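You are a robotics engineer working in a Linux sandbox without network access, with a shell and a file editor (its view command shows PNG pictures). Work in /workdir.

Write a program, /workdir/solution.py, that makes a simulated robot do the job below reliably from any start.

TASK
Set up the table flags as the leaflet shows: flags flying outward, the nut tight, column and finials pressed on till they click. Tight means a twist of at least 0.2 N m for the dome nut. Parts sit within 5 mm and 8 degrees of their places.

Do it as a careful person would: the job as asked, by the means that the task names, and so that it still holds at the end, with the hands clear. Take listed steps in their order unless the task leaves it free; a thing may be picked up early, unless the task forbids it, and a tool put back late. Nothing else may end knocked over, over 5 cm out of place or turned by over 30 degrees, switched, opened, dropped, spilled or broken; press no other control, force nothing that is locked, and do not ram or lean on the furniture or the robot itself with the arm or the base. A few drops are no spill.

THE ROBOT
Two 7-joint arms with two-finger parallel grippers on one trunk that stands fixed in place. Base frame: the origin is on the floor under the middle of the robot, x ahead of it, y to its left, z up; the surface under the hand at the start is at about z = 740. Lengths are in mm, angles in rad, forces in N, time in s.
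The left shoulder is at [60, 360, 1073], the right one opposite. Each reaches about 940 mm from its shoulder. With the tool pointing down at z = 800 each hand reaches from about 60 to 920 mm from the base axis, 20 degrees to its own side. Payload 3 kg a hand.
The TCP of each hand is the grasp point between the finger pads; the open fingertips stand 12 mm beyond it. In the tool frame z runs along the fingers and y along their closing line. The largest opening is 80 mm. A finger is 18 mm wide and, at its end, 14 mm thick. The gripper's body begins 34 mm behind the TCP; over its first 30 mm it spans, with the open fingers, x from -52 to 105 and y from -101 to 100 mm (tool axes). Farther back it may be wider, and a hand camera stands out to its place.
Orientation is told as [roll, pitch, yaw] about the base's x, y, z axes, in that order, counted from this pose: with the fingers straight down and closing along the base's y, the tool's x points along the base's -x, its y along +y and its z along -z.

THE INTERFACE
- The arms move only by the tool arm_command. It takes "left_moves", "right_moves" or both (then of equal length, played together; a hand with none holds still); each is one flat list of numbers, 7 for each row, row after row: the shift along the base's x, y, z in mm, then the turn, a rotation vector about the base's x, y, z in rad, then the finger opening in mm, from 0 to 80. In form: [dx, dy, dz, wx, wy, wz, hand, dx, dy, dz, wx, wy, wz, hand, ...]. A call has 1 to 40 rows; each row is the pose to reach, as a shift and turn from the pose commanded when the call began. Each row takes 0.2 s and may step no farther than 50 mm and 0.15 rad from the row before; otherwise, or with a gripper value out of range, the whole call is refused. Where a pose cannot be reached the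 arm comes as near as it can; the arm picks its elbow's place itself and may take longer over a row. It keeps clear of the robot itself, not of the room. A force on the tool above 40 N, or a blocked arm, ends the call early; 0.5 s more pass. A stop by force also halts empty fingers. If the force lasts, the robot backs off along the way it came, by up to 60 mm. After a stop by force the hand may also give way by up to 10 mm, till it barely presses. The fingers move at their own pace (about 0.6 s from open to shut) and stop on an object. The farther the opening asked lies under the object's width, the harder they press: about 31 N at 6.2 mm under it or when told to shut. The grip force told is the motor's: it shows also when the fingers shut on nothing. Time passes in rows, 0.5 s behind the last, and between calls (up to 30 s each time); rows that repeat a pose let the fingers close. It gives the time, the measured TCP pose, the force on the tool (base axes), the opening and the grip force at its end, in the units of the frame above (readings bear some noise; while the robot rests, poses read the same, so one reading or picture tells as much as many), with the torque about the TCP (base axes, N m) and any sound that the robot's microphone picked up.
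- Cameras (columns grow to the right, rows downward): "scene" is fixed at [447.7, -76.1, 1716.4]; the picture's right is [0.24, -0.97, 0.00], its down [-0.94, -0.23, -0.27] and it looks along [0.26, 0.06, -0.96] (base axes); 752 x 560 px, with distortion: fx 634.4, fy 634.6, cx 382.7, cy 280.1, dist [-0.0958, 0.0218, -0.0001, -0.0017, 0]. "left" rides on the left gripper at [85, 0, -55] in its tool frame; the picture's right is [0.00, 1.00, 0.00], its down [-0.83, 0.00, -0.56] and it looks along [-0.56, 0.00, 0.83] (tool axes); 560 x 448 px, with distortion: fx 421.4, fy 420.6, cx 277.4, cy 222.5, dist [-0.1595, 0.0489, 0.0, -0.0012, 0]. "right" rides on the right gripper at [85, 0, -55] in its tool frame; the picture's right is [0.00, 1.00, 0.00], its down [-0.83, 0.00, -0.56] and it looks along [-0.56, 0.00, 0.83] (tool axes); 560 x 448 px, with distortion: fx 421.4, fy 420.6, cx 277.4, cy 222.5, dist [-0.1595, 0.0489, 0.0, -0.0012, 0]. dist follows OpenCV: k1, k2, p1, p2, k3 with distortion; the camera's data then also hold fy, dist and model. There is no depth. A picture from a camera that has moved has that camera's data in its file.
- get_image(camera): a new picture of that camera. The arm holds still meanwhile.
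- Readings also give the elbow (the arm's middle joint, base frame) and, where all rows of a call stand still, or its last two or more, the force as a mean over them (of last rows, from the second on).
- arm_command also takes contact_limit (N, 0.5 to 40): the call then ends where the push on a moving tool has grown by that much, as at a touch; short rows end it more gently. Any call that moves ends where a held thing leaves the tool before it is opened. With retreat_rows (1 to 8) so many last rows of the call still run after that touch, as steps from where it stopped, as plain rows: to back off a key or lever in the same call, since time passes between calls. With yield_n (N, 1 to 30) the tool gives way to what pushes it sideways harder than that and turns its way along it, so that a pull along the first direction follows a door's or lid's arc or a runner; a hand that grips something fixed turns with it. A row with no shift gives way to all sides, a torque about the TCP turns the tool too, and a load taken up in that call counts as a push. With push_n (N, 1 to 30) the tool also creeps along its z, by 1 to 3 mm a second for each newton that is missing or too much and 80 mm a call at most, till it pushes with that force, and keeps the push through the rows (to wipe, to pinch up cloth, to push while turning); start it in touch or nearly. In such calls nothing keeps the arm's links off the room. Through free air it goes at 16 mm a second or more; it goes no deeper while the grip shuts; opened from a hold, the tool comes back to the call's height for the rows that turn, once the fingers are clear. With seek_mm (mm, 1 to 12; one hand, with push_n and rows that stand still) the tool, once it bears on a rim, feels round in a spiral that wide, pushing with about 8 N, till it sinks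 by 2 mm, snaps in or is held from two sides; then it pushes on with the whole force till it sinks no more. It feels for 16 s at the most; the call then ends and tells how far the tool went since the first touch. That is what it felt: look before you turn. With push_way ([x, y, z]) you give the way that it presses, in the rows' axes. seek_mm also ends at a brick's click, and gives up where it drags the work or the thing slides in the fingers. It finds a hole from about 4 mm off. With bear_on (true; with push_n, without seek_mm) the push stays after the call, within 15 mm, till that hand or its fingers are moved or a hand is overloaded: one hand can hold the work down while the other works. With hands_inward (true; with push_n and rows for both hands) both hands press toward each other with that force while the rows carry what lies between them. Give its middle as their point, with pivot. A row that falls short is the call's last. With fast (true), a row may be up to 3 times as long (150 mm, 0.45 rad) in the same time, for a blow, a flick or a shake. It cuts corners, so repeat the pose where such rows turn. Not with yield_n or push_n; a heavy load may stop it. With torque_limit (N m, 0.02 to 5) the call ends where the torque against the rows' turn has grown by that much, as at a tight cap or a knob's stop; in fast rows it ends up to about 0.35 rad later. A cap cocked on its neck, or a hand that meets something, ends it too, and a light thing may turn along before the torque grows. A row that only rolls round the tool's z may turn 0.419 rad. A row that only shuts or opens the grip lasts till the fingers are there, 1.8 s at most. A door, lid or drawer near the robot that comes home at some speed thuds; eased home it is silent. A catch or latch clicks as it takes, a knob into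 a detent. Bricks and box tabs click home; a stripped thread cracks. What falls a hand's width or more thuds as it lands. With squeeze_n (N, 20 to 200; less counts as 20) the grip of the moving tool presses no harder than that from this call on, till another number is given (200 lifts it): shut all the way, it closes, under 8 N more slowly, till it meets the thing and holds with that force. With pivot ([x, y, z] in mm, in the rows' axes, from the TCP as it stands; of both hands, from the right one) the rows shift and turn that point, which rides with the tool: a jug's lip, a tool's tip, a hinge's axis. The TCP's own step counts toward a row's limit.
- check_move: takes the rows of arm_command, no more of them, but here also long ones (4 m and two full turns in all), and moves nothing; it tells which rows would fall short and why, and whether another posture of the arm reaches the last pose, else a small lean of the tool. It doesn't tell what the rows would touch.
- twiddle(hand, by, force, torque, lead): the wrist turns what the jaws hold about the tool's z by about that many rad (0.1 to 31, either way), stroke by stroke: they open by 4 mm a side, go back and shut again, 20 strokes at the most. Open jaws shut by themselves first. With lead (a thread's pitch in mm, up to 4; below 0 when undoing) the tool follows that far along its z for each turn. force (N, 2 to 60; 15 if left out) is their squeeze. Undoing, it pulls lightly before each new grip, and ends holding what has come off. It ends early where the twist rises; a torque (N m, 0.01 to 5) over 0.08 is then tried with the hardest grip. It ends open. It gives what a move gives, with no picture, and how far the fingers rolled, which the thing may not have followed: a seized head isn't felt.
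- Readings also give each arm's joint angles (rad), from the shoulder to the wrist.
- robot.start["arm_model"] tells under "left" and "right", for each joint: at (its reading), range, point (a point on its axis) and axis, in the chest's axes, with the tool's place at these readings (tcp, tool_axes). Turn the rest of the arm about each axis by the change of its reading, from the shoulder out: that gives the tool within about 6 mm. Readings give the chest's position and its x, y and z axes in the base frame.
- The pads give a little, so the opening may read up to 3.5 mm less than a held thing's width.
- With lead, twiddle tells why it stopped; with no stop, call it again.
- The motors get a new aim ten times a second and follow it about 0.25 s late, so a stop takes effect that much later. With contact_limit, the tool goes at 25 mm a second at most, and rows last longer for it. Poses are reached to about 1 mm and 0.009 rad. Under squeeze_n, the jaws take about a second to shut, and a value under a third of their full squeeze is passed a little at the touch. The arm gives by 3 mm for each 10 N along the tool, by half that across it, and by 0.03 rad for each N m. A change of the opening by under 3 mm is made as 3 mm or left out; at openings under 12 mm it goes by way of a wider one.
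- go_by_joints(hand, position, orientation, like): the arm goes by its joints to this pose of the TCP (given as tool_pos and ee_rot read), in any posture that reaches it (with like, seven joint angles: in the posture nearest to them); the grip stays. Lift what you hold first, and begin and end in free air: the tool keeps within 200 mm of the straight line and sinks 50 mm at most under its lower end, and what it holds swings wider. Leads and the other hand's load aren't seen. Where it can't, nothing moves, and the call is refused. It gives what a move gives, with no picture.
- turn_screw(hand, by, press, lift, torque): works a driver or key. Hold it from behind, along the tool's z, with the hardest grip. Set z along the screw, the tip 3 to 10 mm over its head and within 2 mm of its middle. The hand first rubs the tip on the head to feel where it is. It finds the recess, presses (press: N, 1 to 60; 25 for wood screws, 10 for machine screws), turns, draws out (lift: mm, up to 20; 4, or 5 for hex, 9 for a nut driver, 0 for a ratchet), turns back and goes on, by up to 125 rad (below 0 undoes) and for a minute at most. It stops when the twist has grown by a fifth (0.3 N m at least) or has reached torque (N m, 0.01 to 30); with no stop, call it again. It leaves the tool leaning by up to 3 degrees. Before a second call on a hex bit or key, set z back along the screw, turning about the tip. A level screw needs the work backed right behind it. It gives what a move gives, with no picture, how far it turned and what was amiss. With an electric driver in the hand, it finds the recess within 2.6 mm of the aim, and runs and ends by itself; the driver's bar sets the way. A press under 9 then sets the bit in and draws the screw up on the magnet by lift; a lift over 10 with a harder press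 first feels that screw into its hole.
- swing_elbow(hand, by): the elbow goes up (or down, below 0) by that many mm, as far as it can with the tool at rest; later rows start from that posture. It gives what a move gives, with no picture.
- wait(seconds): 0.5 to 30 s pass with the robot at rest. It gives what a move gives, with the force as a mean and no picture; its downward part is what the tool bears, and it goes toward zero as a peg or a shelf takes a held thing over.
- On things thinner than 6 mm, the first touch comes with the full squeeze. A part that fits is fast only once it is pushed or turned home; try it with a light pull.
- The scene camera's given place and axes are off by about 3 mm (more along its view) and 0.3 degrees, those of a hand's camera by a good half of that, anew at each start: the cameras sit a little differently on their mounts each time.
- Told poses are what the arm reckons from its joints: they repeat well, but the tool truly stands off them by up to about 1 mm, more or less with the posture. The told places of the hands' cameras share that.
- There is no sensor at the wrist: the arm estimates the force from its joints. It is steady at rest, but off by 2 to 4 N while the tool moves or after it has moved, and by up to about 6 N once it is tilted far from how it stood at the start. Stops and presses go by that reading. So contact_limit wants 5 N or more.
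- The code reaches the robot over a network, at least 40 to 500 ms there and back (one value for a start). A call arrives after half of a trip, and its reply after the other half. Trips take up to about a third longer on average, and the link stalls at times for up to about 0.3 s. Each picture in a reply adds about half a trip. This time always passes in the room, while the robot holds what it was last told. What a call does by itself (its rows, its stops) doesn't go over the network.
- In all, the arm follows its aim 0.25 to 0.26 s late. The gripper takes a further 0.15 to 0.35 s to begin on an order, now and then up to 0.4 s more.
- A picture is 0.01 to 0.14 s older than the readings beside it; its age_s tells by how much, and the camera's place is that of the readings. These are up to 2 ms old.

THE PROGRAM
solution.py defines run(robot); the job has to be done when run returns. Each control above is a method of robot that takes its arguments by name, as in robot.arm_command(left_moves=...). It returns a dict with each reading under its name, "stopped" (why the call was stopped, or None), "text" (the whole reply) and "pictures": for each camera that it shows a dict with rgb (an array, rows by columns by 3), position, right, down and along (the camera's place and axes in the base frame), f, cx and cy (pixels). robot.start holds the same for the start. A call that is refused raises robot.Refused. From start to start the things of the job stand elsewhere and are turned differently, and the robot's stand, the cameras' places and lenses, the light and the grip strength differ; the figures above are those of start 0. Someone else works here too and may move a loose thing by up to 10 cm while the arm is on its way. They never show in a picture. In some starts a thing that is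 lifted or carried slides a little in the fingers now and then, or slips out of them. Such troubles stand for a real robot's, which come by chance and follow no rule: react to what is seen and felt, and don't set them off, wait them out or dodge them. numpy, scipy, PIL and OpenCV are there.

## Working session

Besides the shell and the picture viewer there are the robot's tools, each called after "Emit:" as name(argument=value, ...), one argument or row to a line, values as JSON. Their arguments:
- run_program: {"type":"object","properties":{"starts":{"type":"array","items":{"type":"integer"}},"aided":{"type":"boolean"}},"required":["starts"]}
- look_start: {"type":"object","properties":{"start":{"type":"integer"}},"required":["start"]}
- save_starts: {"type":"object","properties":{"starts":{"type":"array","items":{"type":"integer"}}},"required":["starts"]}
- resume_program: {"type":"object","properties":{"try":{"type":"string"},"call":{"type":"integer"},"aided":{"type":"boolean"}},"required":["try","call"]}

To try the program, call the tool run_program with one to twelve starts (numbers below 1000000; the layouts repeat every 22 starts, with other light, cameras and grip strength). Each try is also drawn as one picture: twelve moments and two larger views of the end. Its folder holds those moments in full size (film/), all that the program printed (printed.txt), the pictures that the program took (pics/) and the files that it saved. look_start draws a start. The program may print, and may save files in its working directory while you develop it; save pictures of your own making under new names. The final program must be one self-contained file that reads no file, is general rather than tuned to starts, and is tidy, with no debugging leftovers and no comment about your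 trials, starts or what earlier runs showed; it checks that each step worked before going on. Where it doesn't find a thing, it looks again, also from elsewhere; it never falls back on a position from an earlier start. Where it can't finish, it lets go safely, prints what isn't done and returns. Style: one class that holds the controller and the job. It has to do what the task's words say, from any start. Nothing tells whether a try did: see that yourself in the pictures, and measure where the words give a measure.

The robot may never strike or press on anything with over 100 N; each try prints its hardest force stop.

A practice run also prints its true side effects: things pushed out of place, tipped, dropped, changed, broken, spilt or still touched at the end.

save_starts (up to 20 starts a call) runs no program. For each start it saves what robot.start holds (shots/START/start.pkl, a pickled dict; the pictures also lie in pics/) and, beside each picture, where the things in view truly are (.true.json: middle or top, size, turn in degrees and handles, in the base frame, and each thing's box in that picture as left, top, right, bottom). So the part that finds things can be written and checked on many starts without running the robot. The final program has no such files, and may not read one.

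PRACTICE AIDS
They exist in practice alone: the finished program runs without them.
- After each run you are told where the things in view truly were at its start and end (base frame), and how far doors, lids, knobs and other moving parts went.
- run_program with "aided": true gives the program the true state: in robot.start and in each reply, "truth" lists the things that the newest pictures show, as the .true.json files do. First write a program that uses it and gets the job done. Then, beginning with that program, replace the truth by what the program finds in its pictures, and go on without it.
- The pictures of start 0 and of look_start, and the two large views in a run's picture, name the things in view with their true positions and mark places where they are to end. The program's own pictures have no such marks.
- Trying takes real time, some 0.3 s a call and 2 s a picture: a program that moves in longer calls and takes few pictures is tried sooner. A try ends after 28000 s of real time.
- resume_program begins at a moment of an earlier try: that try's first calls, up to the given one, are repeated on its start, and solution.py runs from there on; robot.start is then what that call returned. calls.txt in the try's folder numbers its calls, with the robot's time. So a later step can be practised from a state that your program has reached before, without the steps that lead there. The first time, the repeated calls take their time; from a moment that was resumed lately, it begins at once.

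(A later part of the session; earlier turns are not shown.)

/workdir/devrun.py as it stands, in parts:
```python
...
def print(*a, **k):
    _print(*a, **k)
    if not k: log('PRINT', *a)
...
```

Emit:
run_program(
  starts=[264,265,266,267,268,269,270,271,272,273,274,275],
  aided=false,
)

```text
start 264: the program ran to its end; ended at 773 s after 393 calls; force stops 0; side effects: none; picture: runs/056_start264/film.png
truly, at the start (base frame, mm): flag stand base middle [743.0, -61.0, 756.0], turned -142.0 degrees; two socket yoke middle [632.0, -236.0, 760.0], turned -66.0 degrees; flag pole middle [808.0, 89.0, 847.0], turned -101.0 degrees; blue flag middle [764.0, 150.0, 789.0], turned 79.0 degrees; flag pole middle [822.0, -203.0, 847.0], turned -85.0 degrees; red flag middle [772.0, -256.0, 789.0], turned -85.0 degrees; welcome sign middle [717.0, 154.0, 770.0], turned -101.0 degrees; square column middle [526.0, 90.0, 773.0], turned 148.0 degrees; dome nut middle [621.0, 159.0, 750.0], turned 22.0 degrees; spear finial middle [634.0, 97.0, 755.0], turned -100.0 degrees; spear finial middle [571.0, -263.0, 755.0], turned 167.0 degrees; flag holder middle [777.0, -250.0, 763.0], turned -85.0 degrees; grooved post middle [775.0, 481.0, 834.0], turned -90.0 degrees; thumb nut middle [655.0, 480.0, 748.0], turned 180.0 degrees; grooved post middle [775.0, 546.0, 834.0], turned -90.0 degrees; flag holder middle [768.0, 144.0, 763.0], turned -101.0 degrees
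truly, at the end (base frame, mm): flag stand base middle [710.0, -73.0, 756.0], turned -90.0 degrees; two socket yoke middle [722.0, -73.0, 824.0], turned 90.0 degrees; flag pole middle [723.0, -8.0, 902.0], turned -75.0 degrees; blue flag middle [723.0, 55.0, 930.0], turned 90.0 degrees; flag pole middle [722.0, -139.0, 902.0], turned -106.0 degrees; red flag middle [723.0, -201.0, 930.0], turned -90.0 degrees; welcome sign middle [676.0, -74.0, 776.0], turned -90.0 degrees; square column middle [722.0, -73.0, 791.0], turned 90.0 degrees; dome nut middle [722.0, -73.0, 825.0], turned 129.0 degrees; spear finial middle [724.0, 14.0, 998.0], turned -136.0 degrees; spear finial middle [722.0, -160.0, 998.0], turned -131.0 degrees
The table flags are set up.

start 265: the program ran to its end; ended at 1660 s after 643 calls; force stops 0; side effects: none; picture: runs/056_start265/film.png
truly, at the start (base frame, mm): flag stand base middle [746.0, -20.0, 756.0], turned 102.0 degrees; two socket yoke middle [580.0, -274.0, 760.0], turned 100.0 degrees; flag pole middle [720.0, 171.0, 847.0], turned -105.0 degrees; blue flag middle [680.0, 235.0, 789.0], turned 75.0 degrees; flag pole middle [794.0, -219.0, 847.0], turned -96.0 degrees; red flag middle [735.0, -261.0, 789.0], turned -96.0 degrees; welcome sign middle [634.0, 242.0, 770.0], turned -105.0 degrees; square column middle [545.0, 179.0, 773.0], turned -52.0 degrees; dome nut middle [616.0, 77.0, 750.0], turned -18.0 degrees; spear finial middle [560.0, 49.0, 755.0], turned -106.0 degrees; spear finial middle [569.0, -17.0, 755.0], turned -89.0 degrees; flag holder middle [741.0, -256.0, 763.0], turned -96.0 degrees; flag holder middle [684.0, 229.0, 763.0], turned -105.0 degrees
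truly, at the end (base frame, mm): flag stand base middle [770.0, -63.0, 756.0], turned -90.0 degrees; two socket yoke middle [782.0, -63.0, 824.0], turned -90.0 degrees; flag pole middle [783.0, 2.0, 902.0], turned -120.0 degrees; blue flag middle [784.0, 65.0, 930.0], turned 89.0 degrees; flag pole middle [782.0, -129.0, 902.0], turned -89.0 degrees; red flag middle [782.0, -191.0, 930.0], turned -90.0 degrees; welcome sign middle [736.0, -64.0, 776.0], turned -90.0 degrees; square column middle [782.0, -63.0, 791.0], turned 0.0 degrees; dome nut middle [782.0, -63.0, 825.0], turned 52.0 degrees; spear finial middle [783.0, 24.0, 998.0], turned -130.0 degrees; spear finial middle [782.0, -151.0, 998.0], turned -65.0 degrees
the column slipped out of the fingers
the column slipped out of the fingers
the column slipped out of the fingers
the sign slipped out of the fingers
The table flags are set up.

start 266: the program ran to its end; ended at 878 s after 414 calls; force stops 0; side effects: none; picture: runs/056_start266/film.png
truly, at the start (base frame, mm): flag stand base middle [774.0, -84.0, 756.0], turned 19.0 degrees; two socket yoke middle [622.0, -8.0, 760.0], turned -95.0 degrees; flag pole middle [836.0, 132.0, 847.0], turned -51.0 degrees; blue flag middle [761.0, 138.0, 789.0], turned 129.0 degrees; flag pole middle [826.0, -284.0, 847.0], turned -110.0 degrees; red flag middle [759.0, -310.0, 789.0], turned -110.0 degrees; welcome sign middle [727.0, 104.0, 770.0], turned -51.0 degrees; square column middle [606.0, 106.0, 773.0], turned 114.0 degrees; dome nut middle [635.0, -332.0, 750.0], turned -26.0 degrees; spear finial middle [581.0, -41.0, 755.0], turned -129.0 degrees; spear finial middle [584.0, -173.0, 755.0], turned -164.0 degrees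; flag holder middle [765.0, -307.0, 763.0], turned -110.0 degrees; flag holder middle [768.0, 137.0, 763.0], turned -51.0 degrees
truly, at the end (base frame, mm): flag stand base middle [692.0, -87.0, 756.0], turned -123.0 degrees; two socket yoke middle [702.0, -93.0, 824.0], turned -124.0 degrees; flag pole middle [738.0, -39.0, 902.0], turned -49.0 degrees; blue flag middle [772.0, 13.0, 930.0], turned 56.0 degrees; flag pole middle [665.0, -148.0, 902.0], turned -123.0 degrees; red flag middle [631.0, -200.0, 930.0], turned -123.0 degrees; welcome sign middle [663.0, -68.0, 776.0], turned -123.0 degrees; square column middle [702.0, -94.0, 791.0], turned 57.0 degrees; dome nut middle [702.0, -94.0, 825.0], turned -1.0 degrees; spear finial middle [750.0, -20.0, 998.0], turned -71.0 degrees; spear finial middle [653.0, -166.0, 998.0], turned -89.0 degrees
The table flags are set up.

start 267: the program ran to its end; ended at 797 s after 414 calls; force stops 0; side effects: none; picture: runs/056_start267/film.png
truly, at the start (base frame, mm): flag stand base middle [818.0, 111.0, 756.0], turned -21.0 degrees; two socket yoke middle [913.0, 304.0, 760.0], turned -103.0 degrees; flag pole middle [822.0, 359.0, 847.0], turned -58.0 degrees; blue flag middle [748.0, 373.0, 789.0], turned 123.0 degrees; flag pole middle [782.0, -36.0, 847.0], turned -81.0 degrees; red flag middle [736.0, -92.0, 789.0], turned -81.0 degrees; welcome sign middle [711.0, 344.0, 770.0], turned -57.0 degrees; square column middle [621.0, 205.0, 773.0], turned -58.0 degrees; dome nut middle [610.0, 88.0, 750.0], turned 108.0 degrees; spear finial middle [675.0, 188.0, 755.0], turned -56.0 degrees; spear finial middle [614.0, 160.0, 755.0], turned -168.0 degrees; flag holder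 middle [740.0, -86.0, 763.0], turned -81.0 degrees; flag holder middle [755.0, 372.0, 763.0], turned -57.0 degrees
truly, at the end (base frame, mm): flag stand base middle [730.0, 102.0, 756.0], turned -107.0 degrees; two socket yoke middle [742.0, 98.0, 824.0], turned -107.0 degrees; flag pole middle [762.0, 161.0, 902.0], turned -46.0 degrees; blue flag middle [781.0, 220.0, 930.0], turned 72.0 degrees; flag pole middle [723.0, 35.0, 902.0], turned -106.0 degrees; red flag middle [704.0, -24.0, 930.0], turned -108.0 degrees; welcome sign middle [698.0, 112.0, 776.0], turned -107.0 degrees; square column middle [742.0, 98.0, 791.0], turned -17.0 degrees; dome nut middle [742.0, 98.0, 825.0], turned 1.0 degrees; spear finial middle [768.0, 181.0, 998.0], turned -113.0 degrees; spear finial middle [716.0, 15.0, 998.0], turned -157.0 degrees
The table flags are set up.

start 268: the program ran to its end; ended at 756 s after 393 calls; force stops 0; side effects: none; picture: runs/056_start268/film.png
truly, at the start (base frame, mm): flag stand base middle [796.0, 68.0, 756.0], turned -169.0 degrees; two socket yoke middle [610.0, -1.0, 760.0], turned 92.0 degrees; flag pole middle [793.0, 287.0, 847.0], turned -61.0 degrees; blue flag middle [721.0, 307.0, 789.0], turned 119.0 degrees; flag pole middle [831.0, -113.0, 847.0], turned -118.0 degrees; red flag middle [761.0, -130.0, 789.0], turned -118.0 degrees; welcome sign middle [682.0, 280.0, 770.0], turned -61.0 degrees; square column middle [580.0, 231.0, 773.0], turned 140.0 degrees; dome nut middle [591.0, -89.0, 750.0], turned 91.0 degrees; spear finial middle [609.0, 93.0, 755.0], turned 85.0 degrees; spear finial middle [515.0, 58.0, 755.0], turned 119.0 degrees; flag holder middle [727.0, 305.0,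 763.0], turned -61.0 degrees; flag holder middle [768.0, -128.0, 763.0], turned -118.0 degrees
truly, at the end (base frame, mm): flag stand base middle [712.0, 88.0, 756.0], turned -107.0 degrees; two socket yoke middle [723.0, 84.0, 824.0], turned 73.0 degrees; flag pole middle [742.0, 147.0, 902.0], turned -76.0 degrees; blue flag middle [761.0, 207.0, 930.0], turned 72.0 degrees; flag pole middle [704.0, 21.0, 902.0], turned -123.0 degrees; red flag middle [685.0, -38.0, 930.0], turned -108.0 degrees; welcome sign middle [679.0, 98.0, 776.0], turned -107.0 degrees; square column middle [723.0, 84.0, 791.0], turned 163.0 degrees; dome nut middle [723.0, 84.0, 825.0], turned 4.0 degrees; spear finial middle [748.0, 168.0, 998.0], turned -175.0 degrees; spear finial middle [698.0, 1.0, 998.0], turned 129.0 degrees
The table flags are set up.

start 269: the program ran to its end; ended at 1040 s after 457 calls; force stops 0; side effects: none; picture: runs/056_start269/film.png
truly, at the start (base frame, mm): flag stand base middle [776.0, -31.0, 756.0], turned -180.0 degrees; two socket yoke middle [590.0, 121.0, 760.0], turned 112.0 degrees; flag pole middle [798.0, 145.0, 847.0], turned -87.0 degrees; blue flag middle [741.0, 194.0, 789.0], turned 93.0 degrees; flag pole middle [797.0, -208.0, 847.0], turned -77.0 degrees; red flag middle [755.0, -267.0, 789.0], turned -77.0 degrees; welcome sign middle [694.0, 187.0, 770.0], turned -87.0 degrees; square column middle [893.0, 91.0, 773.0], turned 139.0 degrees; dome nut middle [603.0, -136.0, 750.0], turned 81.0 degrees; spear finial middle [899.0, 149.0, 755.0], turned 69.0 degrees; spear finial middle [541.0, -108.0, 755.0], turned 7.0 degrees; flag holder middle [746.0, 190.0, 763.0], turned -87.0 degrees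; flag holder middle [759.0, -261.0, 763.0], turned -77.0 degrees; grooved post middle [775.0, 481.0, 834.0], turned -90.0 degrees; thumb nut middle [655.0, 480.0, 748.0], turned -180.0 degrees
truly, at the end (base frame, mm): flag stand base middle [689.0, -55.0, 756.0], turned -77.0 degrees; two socket yoke middle [701.0, -52.0, 824.0], turned 103.0 degrees; flag pole middle [685.0, 12.0, 902.0], turned -77.0 degrees; blue flag middle [671.0, 73.0, 930.0], turned 103.0 degrees; flag pole middle [716.0, -116.0, 902.0], turned -77.0 degrees; red flag middle [731.0, -176.0, 930.0], turned -76.0 degrees; welcome sign middle [656.0, -62.0, 776.0], turned -76.0 degrees; square column middle [701.0, -52.0, 791.0], turned -77.0 degrees; dome nut middle [701.0, -52.0, 825.0], turned 144.0 degrees; spear finial middle [680.0, 33.0, 998.0], turned 44.0 degrees; spear finial middle [721.0, -137.0, 998.0], turned -67.0 degrees
The table flags are set up.

start 270: the program ran to its end; ended at 1238 s after 574 calls; force stops 0; side effects: none; picture: runs/056_start270/film.png
truly, at the start (base frame, mm): flag stand base middle [756.0, 25.0, 756.0], turned -98.0 degrees; two socket yoke middle [613.0, 41.0, 760.0], turned -44.0 degrees; flag pole middle [779.0, 203.0, 847.0], turned -108.0 degrees; blue flag middle [744.0, 269.0, 789.0], turned 72.0 degrees; flag pole middle [699.0, -145.0, 847.0], turned -104.0 degrees; red flag middle [635.0, -178.0, 789.0], turned -104.0 degrees; welcome sign middle [698.0, 279.0, 770.0], turned -108.0 degrees; square column middle [545.0, 246.0, 773.0], turned 83.0 degrees; dome nut middle [594.0, 186.0, 750.0], turned -64.0 degrees; spear finial middle [595.0, 119.0, 755.0], turned 41.0 degrees; spear finial middle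 [585.0, 239.0, 755.0], turned -171.0 degrees; flag holder middle [747.0, 263.0, 763.0], turned -108.0 degrees; thumb nut middle [655.0, 580.0, 748.0], turned -180.0 degrees; grooved post middle [775.0, 581.0, 834.0], turned -90.0 degrees
truly, at the end (base frame, mm): flag stand base middle [731.0, 24.0, 756.0], turned -95.0 degrees; two socket yoke middle [743.0, 23.0, 824.0], turned 85.0 degrees; flag pole middle [749.0, 88.0, 902.0], turned -110.0 degrees; blue flag middle [755.0, 150.0, 930.0], turned 84.0 degrees; flag pole middle [736.0, -42.0, 902.0], turned -96.0 degrees; red flag middle [731.0, -105.0, 930.0], turned -96.0 degrees; welcome sign middle [697.0, 26.0, 776.0], turned -95.0 degrees; square column middle [743.0, 23.0, 791.0], turned 85.0 degrees; dome nut middle [743.0, 23.0, 825.0], turned -150.0 degrees; spear finial middle [735.0, -64.0, 998.0], turned 98.0 degrees; spear finial middle [751.0, 110.0, 998.0], turned 138.0 degrees
the yoke slipped out of the fingers
the yoke slipped out of the fingers
the yoke has slid in the fingers
The table flags are set up.

start 271: the program ran to its end; ended at 913 s after 442 calls; force stops 0; side effects: none; picture: runs/056_start271/film.png
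truly, at the start (base frame, mm): flag stand base middle [727.0, 16.0, 756.0], turned -90.0 degrees; two socket yoke middle [587.0, 58.0, 760.0], turned -30.0 degrees; flag pole middle [769.0, 209.0, 847.0], turned -97.0 degrees; blue flag middle [721.0, 267.0, 789.0], turned 83.0 degrees; flag pole middle [823.0, -144.0, 847.0], turned -73.0 degrees; red flag middle [785.0, -205.0, 789.0], turned -73.0 degrees; welcome sign middle [674.0, 268.0, 770.0], turned -97.0 degrees; square column middle [669.0, 379.0, 773.0], turned 56.0 degrees; dome nut middle [825.0, 45.0, 750.0], turned 99.0 degrees; spear finial middle [584.0, 151.0, 755.0], turned 6.0 degrees; spear finial middle [634.0, -254.0, 755.0], turned -140.0 degrees; flag holder middle [725.0, 262.0, 763.0], turned -97.0 degrees; flag holder middle [788.0, -199.0, 763.0], turned -73.0 degrees
truly, at the end (base frame, mm): flag stand base middle [711.0, 11.0, 756.0], turned -91.0 degrees; two socket yoke middle [723.0, 10.0, 824.0], turned -91.0 degrees; flag pole middle [724.0, 76.0, 902.0], turned -107.0 degrees; blue flag middle [726.0, 138.0, 930.0], turned 88.0 degrees; flag pole middle [722.0, -55.0, 902.0], turned -91.0 degrees; red flag middle [720.0, -118.0, 930.0], turned -92.0 degrees; welcome sign middle [677.0, 11.0, 776.0], turned -91.0 degrees; square column middle [723.0, 10.0, 791.0], turned 0.0 degrees; dome nut middle [723.0, 10.0, 825.0], turned -175.0 degrees; spear finial middle [724.0, 98.0, 998.0], turned -29.0 degrees; spear finial middle [721.0, -77.0, 998.0], turned -80.0 degrees
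The table flags are set up.

start 272: the program ran to its end; ended at 875 s after 433 calls; force stops 0; side effects: none; picture: runs/056_start272/film.png
truly, at the start (base frame, mm): flag stand base middle [739.0, -9.0, 756.0], turned 163.0 degrees; two socket yoke middle [599.0, 182.0, 760.0], turned -13.0 degrees; flag pole middle [801.0, 168.0, 847.0], turned -102.0 degrees; blue flag middle [758.0, 230.0, 789.0], turned 78.0 degrees; flag pole middle [706.0, -183.0, 847.0], turned -52.0 degrees; red flag middle [692.0, -253.0, 789.0], turned -52.0 degrees; welcome sign middle [711.0, 235.0, 770.0], turned -102.0 degrees; square column middle [826.0, 105.0, 773.0], turned 125.0 degrees; dome nut middle [540.0, 7.0, 750.0], turned 148.0 degrees; spear finial middle [570.0, 121.0, 755.0], turned 76.0 degrees; spear finial middle [644.0, -118.0, 755.0], turned 49.0 degrees; flag holder middle [762.0, 225.0, 763.0], turned -102.0 degrees; flag holder middle [694.0, -247.0, 763.0], turned -52.0 degrees; grooved post middle [775.0, 531.0, 834.0], turned -90.0 degrees
truly, at the end (base frame, mm): flag stand base middle [691.0, -9.0, 756.0], turned -105.0 degrees; two socket yoke middle [703.0, -13.0, 824.0], turned -106.0 degrees; flag pole middle [721.0, 50.0, 902.0], turned -91.0 degrees; blue flag middle [739.0, 110.0, 930.0], turned 73.0 degrees; flag pole middle [685.0, -76.0, 902.0], turned -30.0 degrees; red flag middle [668.0, -136.0, 930.0], turned -106.0 degrees; welcome sign middle [658.0, 0.0, 776.0], turned -105.0 degrees; square column middle [702.0, -13.0, 791.0], turned 75.0 degrees; dome nut middle [702.0, -13.0, 825.0], turned 162.0 degrees; spear finial middle [727.0, 71.0, 998.0], turned 17.0 degrees; spear finial middle [679.0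, -97.0, 998.0], turned 146.0 degrees
The table flags are set up.

start 273: the program ran to its end; ended at 1371 s after 613 calls; force stops 0; side effects: none; picture: runs/056_start273/film.png
truly, at the start (base frame, mm): flag stand base middle [815.0, -4.0, 756.0], turned -172.0 degrees; two socket yoke middle [676.0, -46.0, 760.0], turned 96.0 degrees; flag pole middle [806.0, 156.0, 847.0], turned -84.0 degrees; blue flag middle [747.0, 202.0, 789.0], turned 96.0 degrees; flag pole middle [796.0, -177.0, 847.0], turned -65.0 degrees; red flag middle [767.0, -243.0, 789.0], turned -65.0 degrees; welcome sign middle [701.0, 193.0, 770.0], turned -84.0 degrees; square column middle [614.0, -119.0, 773.0], turned -94.0 degrees; dome nut middle [599.0, -59.0, 750.0], turned 8.0 degrees; spear finial middle [639.0, 51.0, 755.0], turned 141.0 degrees; spear finial middle [646.0, -234.0, 755.0], turned -101.0 degrees; flag holder middle [753.0, 198.0, 763.0], turned -84.0 degrees; flag holder middle [770.0, -237.0, 763.0], turned -65.0 degrees
truly, at the end (base frame, mm): flag stand base middle [695.0, 2.0, 756.0], turned -137.0 degrees; two socket yoke middle [703.0, -7.0, 824.0], turned 42.0 degrees; flag pole middle [751.0, 37.0, 902.0], turned -92.0 degrees; blue flag middle [797.0, 80.0, 930.0], turned 43.0 degrees; flag pole middle [654.0, -52.0, 902.0], turned -107.0 degrees; red flag middle [607.0, -92.0, 930.0], turned -140.0 degrees; welcome sign middle [672.0, 27.0, 776.0], turned -137.0 degrees; square column middle [703.0, -7.0, 791.0], turned -137.0 degrees; dome nut middle [703.0, -7.0, 825.0], turned 12.0 degrees; spear finial middle [767.0, 52.0, 998.0], turned 47.0 degrees; spear finial middle [639.0, -67.0, 998.0], turned 50.0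 degrees
the right finial slipped out of the fingers
The table flags are set up.

start 274: the program ran to its end; ended at 789 s after 395 calls; force stops 0; side effects: none; picture: runs/056_start274/film.png
truly, at the start (base frame, mm): flag stand base middle [783.0, 95.0, 756.0], turned -55.0 degrees; two socket yoke middle [578.0, -57.0, 760.0], turned -94.0 degrees; flag pole middle [792.0, 244.0, 847.0], turned -110.0 degrees; blue flag middle [759.0, 311.0, 789.0], turned 70.0 degrees; flag pole middle [761.0, -66.0, 847.0], turned -65.0 degrees; red flag middle [732.0, -132.0, 789.0], turned -65.0 degrees; welcome sign middle [714.0, 323.0, 770.0], turned -110.0 degrees; square column middle [608.0, 345.0, 773.0], turned -141.0 degrees; dome nut middle [637.0, 155.0, 750.0], turned 128.0 degrees; spear finial middle [559.0, 34.0, 755.0], turned -23.0 degrees; spear finial middle [625.0, 64.0, 755.0], turned 85.0 degrees; flag holder middle [735.0, -126.0, 763.0], turned -65.0 degrees; flag holder middle [762.0, 305.0, 763.0], turned -110.0 degrees; grooved post middle [775.0, 631.0, 834.0], turned -90.0 degrees
truly, at the end (base frame, mm): flag stand base middle [710.0, 67.0, 756.0], turned -106.0 degrees; two socket yoke middle [722.0, 64.0, 824.0], turned -107.0 degrees; flag pole middle [741.0, 126.0, 902.0], turned -120.0 degrees; blue flag middle [758.0, 186.0, 930.0], turned 74.0 degrees; flag pole middle [704.0, 1.0, 902.0], turned -91.0 degrees; red flag middle [687.0, -59.0, 930.0], turned -106.0 degrees; welcome sign middle [678.0, 77.0, 776.0], turned -107.0 degrees; square column middle [722.0, 64.0, 791.0], turned 163.0 degrees; dome nut middle [722.0, 64.0, 825.0], turned 24.0 degrees; spear finial middle [698.0, -20.0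, 999.0], turned -7.0 degrees; spear finial middle [747.0, 147.0, 999.0], turned 32.0 degrees
The table flags are set up.

start 275: the program ran to its end; ended at 837 s after 429 calls; force stops 0; side effects: none; picture: runs/056_start275/film.png
truly, at the start (base frame, mm): flag stand base middle [738.0, 19.0, 756.0], turned -90.0 degrees; two socket yoke middle [575.0, 101.0, 760.0], turned 92.0 degrees; flag pole middle [736.0, 234.0, 847.0], turned -77.0 degrees; blue flag middle [671.0, 272.0, 789.0], turned 103.0 degrees; flag pole middle [814.0, -127.0, 847.0], turned -90.0 degrees; red flag middle [760.0, -174.0, 789.0], turned -90.0 degrees; welcome sign middle [627.0, 257.0, 770.0], turned -77.0 degrees; square column middle [555.0, 199.0, 773.0], turned -69.0 degrees; dome nut middle [646.0, 94.0, 750.0], turned -89.0 degrees; spear finial middle [576.0, -78.0, 755.0], turned 176.0 degrees; spear finial middle [823.0, 86.0, 755.0], turned 102.0 degrees; flag holder middle [765.0, -169.0, 763.0], turned -90.0 degrees; flag holder middle [677.0, 269.0, 763.0], turned -77.0 degrees
truly, at the end (base frame, mm): flag stand base middle [731.0, 50.0, 756.0], turned -91.0 degrees; two socket yoke middle [743.0, 50.0, 824.0], turned 88.0 degrees; flag pole middle [745.0, 115.0, 902.0], turned -76.0 degrees; blue flag middle [747.0, 178.0, 930.0], turned 89.0 degrees; flag pole middle [741.0, -16.0, 902.0], turned -104.0 degrees; red flag middle [740.0, -78.0, 930.0], turned -91.0 degrees; welcome sign middle [697.0, 50.0, 776.0], turned -91.0 degrees; square column middle [743.0, 49.0, 791.0], turned -1.0 degrees; dome nut middle [743.0, 49.0, 825.0], turned 170.0 degrees; spear finial middle [741.0, -38.0, 998.0], turned -135.0 degrees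; spear finial middle [746.0, 137.0, 998.0], turned 55.0 degrees
The table flags are set up.
```

View /workdir/runs/056_start265/film.png

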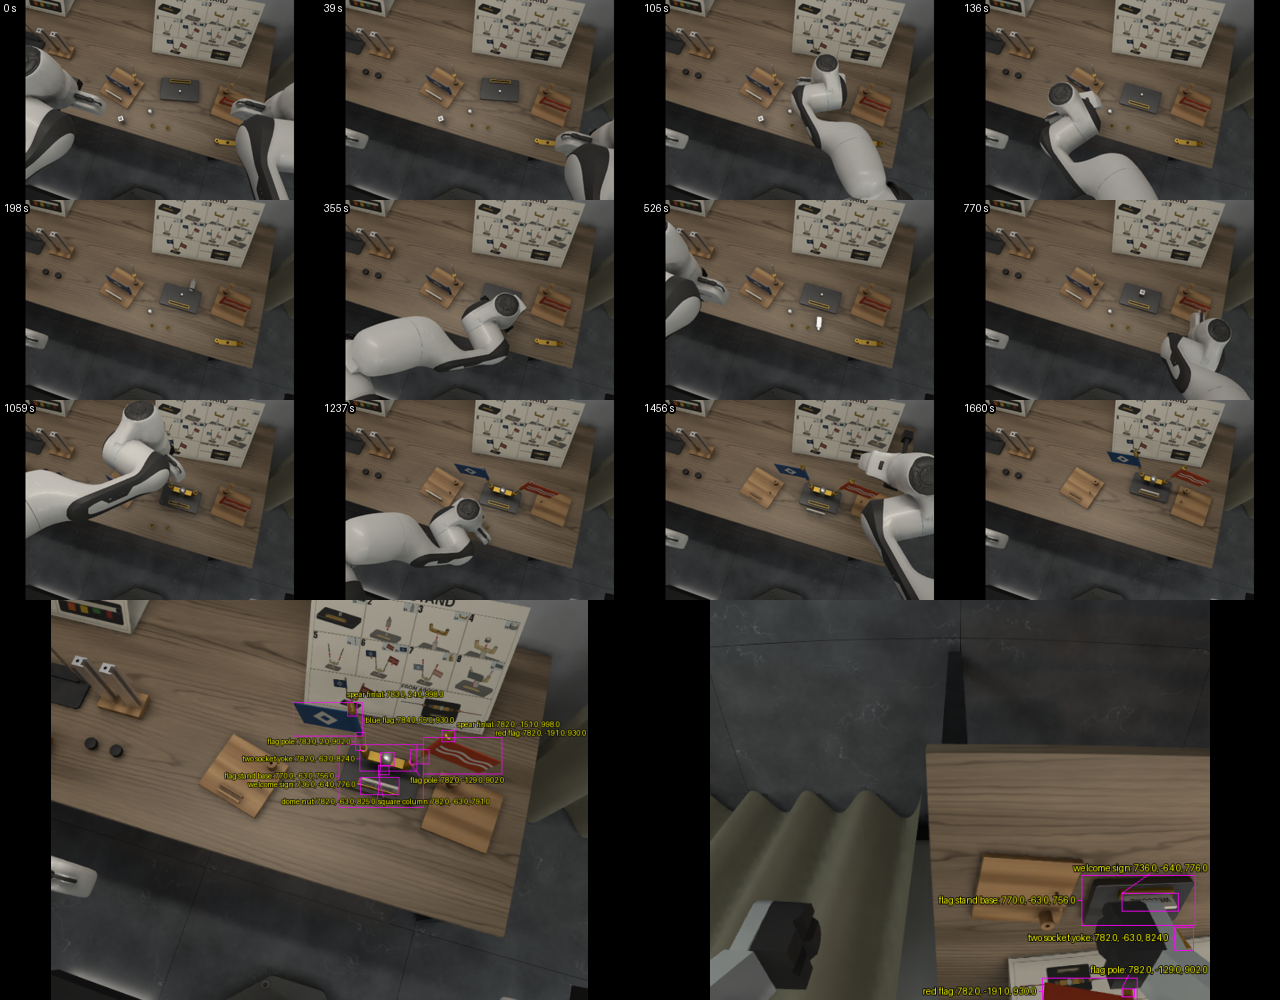

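View /workdir/runs/056_start273/film.png

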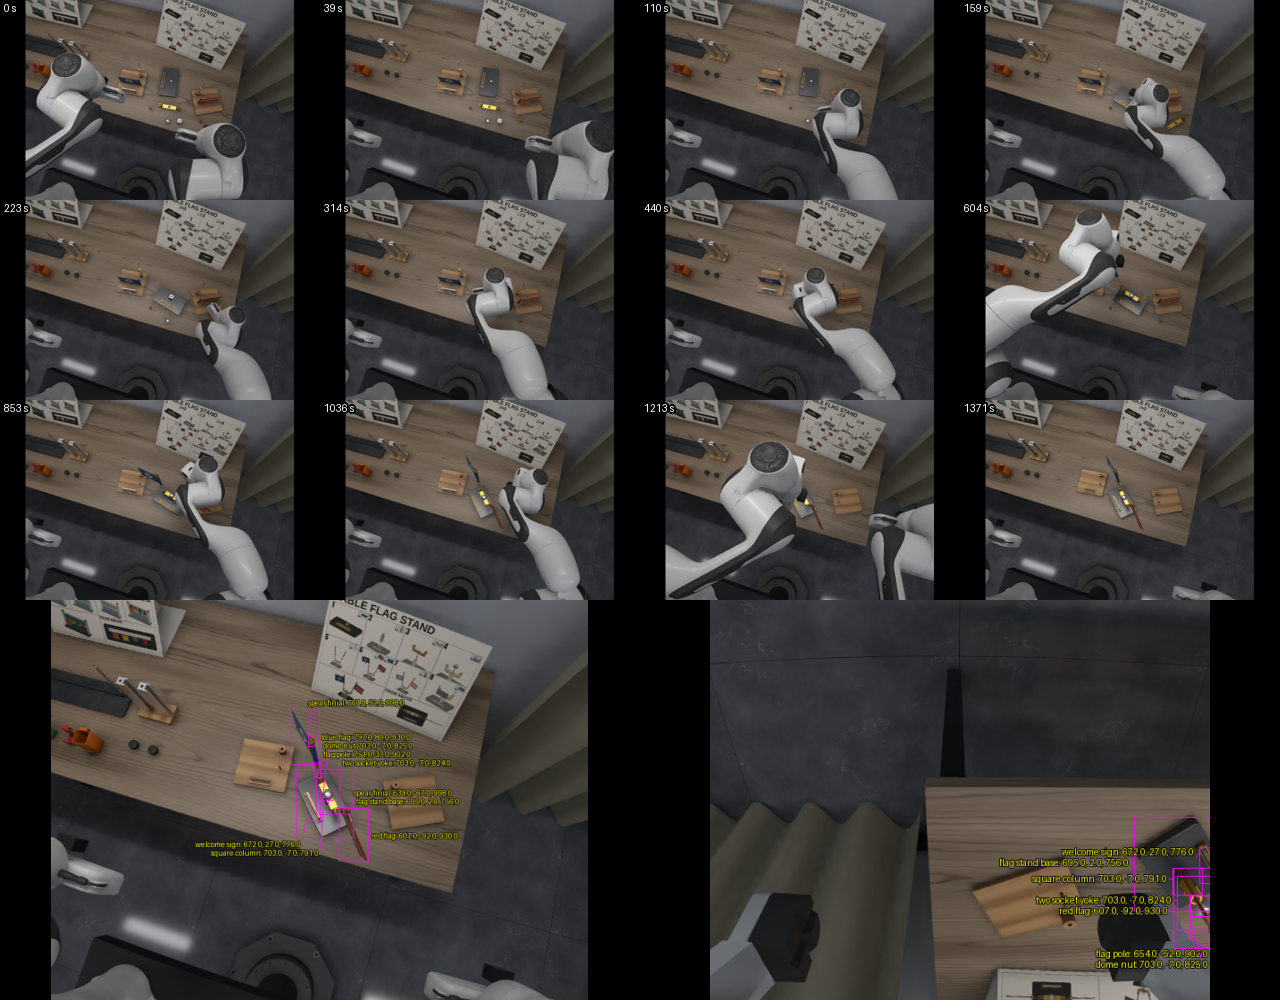

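```bash
cd /workdir; cmp solution.py final_v4.py && cmp solution.py runs/056_start264/solution.py && echo "solution.py = tested file"; grep -i torque runs/056_start264/calls.txt | tail -2 | cut -c1-260; for d in runs/056_*; do echo $d $(grep -c -i torque $d/calls.txt) $(grep -o -i "torque_limit[^,}]*" $d/calls.txt | tail -5 | tr '\n' ' ' | cut -c1-150) snaps $(grep -c -i snap $d/calls.txt); done
```

```text
solution.py = tested file
runs/056_start264 0 snaps 0
runs/056_start265 0 snaps 0
runs/056_start266 0 snaps 0
runs/056_start267 0 snaps 0
runs/056_start268 0 snaps 0
runs/056_start269 0 snaps 0
runs/056_start270 0 snaps 0
runs/056_start271 0 snaps 0
runs/056_start272 0 snaps 0
runs/056_start273 0 snaps 0
runs/056_start274 0 snaps 0
runs/056_start275 0 snaps 0
```

```bash
cd /workdir && cmp solution.py final_v4.py && echo identical && python3 -c "import ast;ast.parse(open('solution.py').read());print('parses')" && wc -l solution.py
```

```text
identical
parses
2169 solution.py
```

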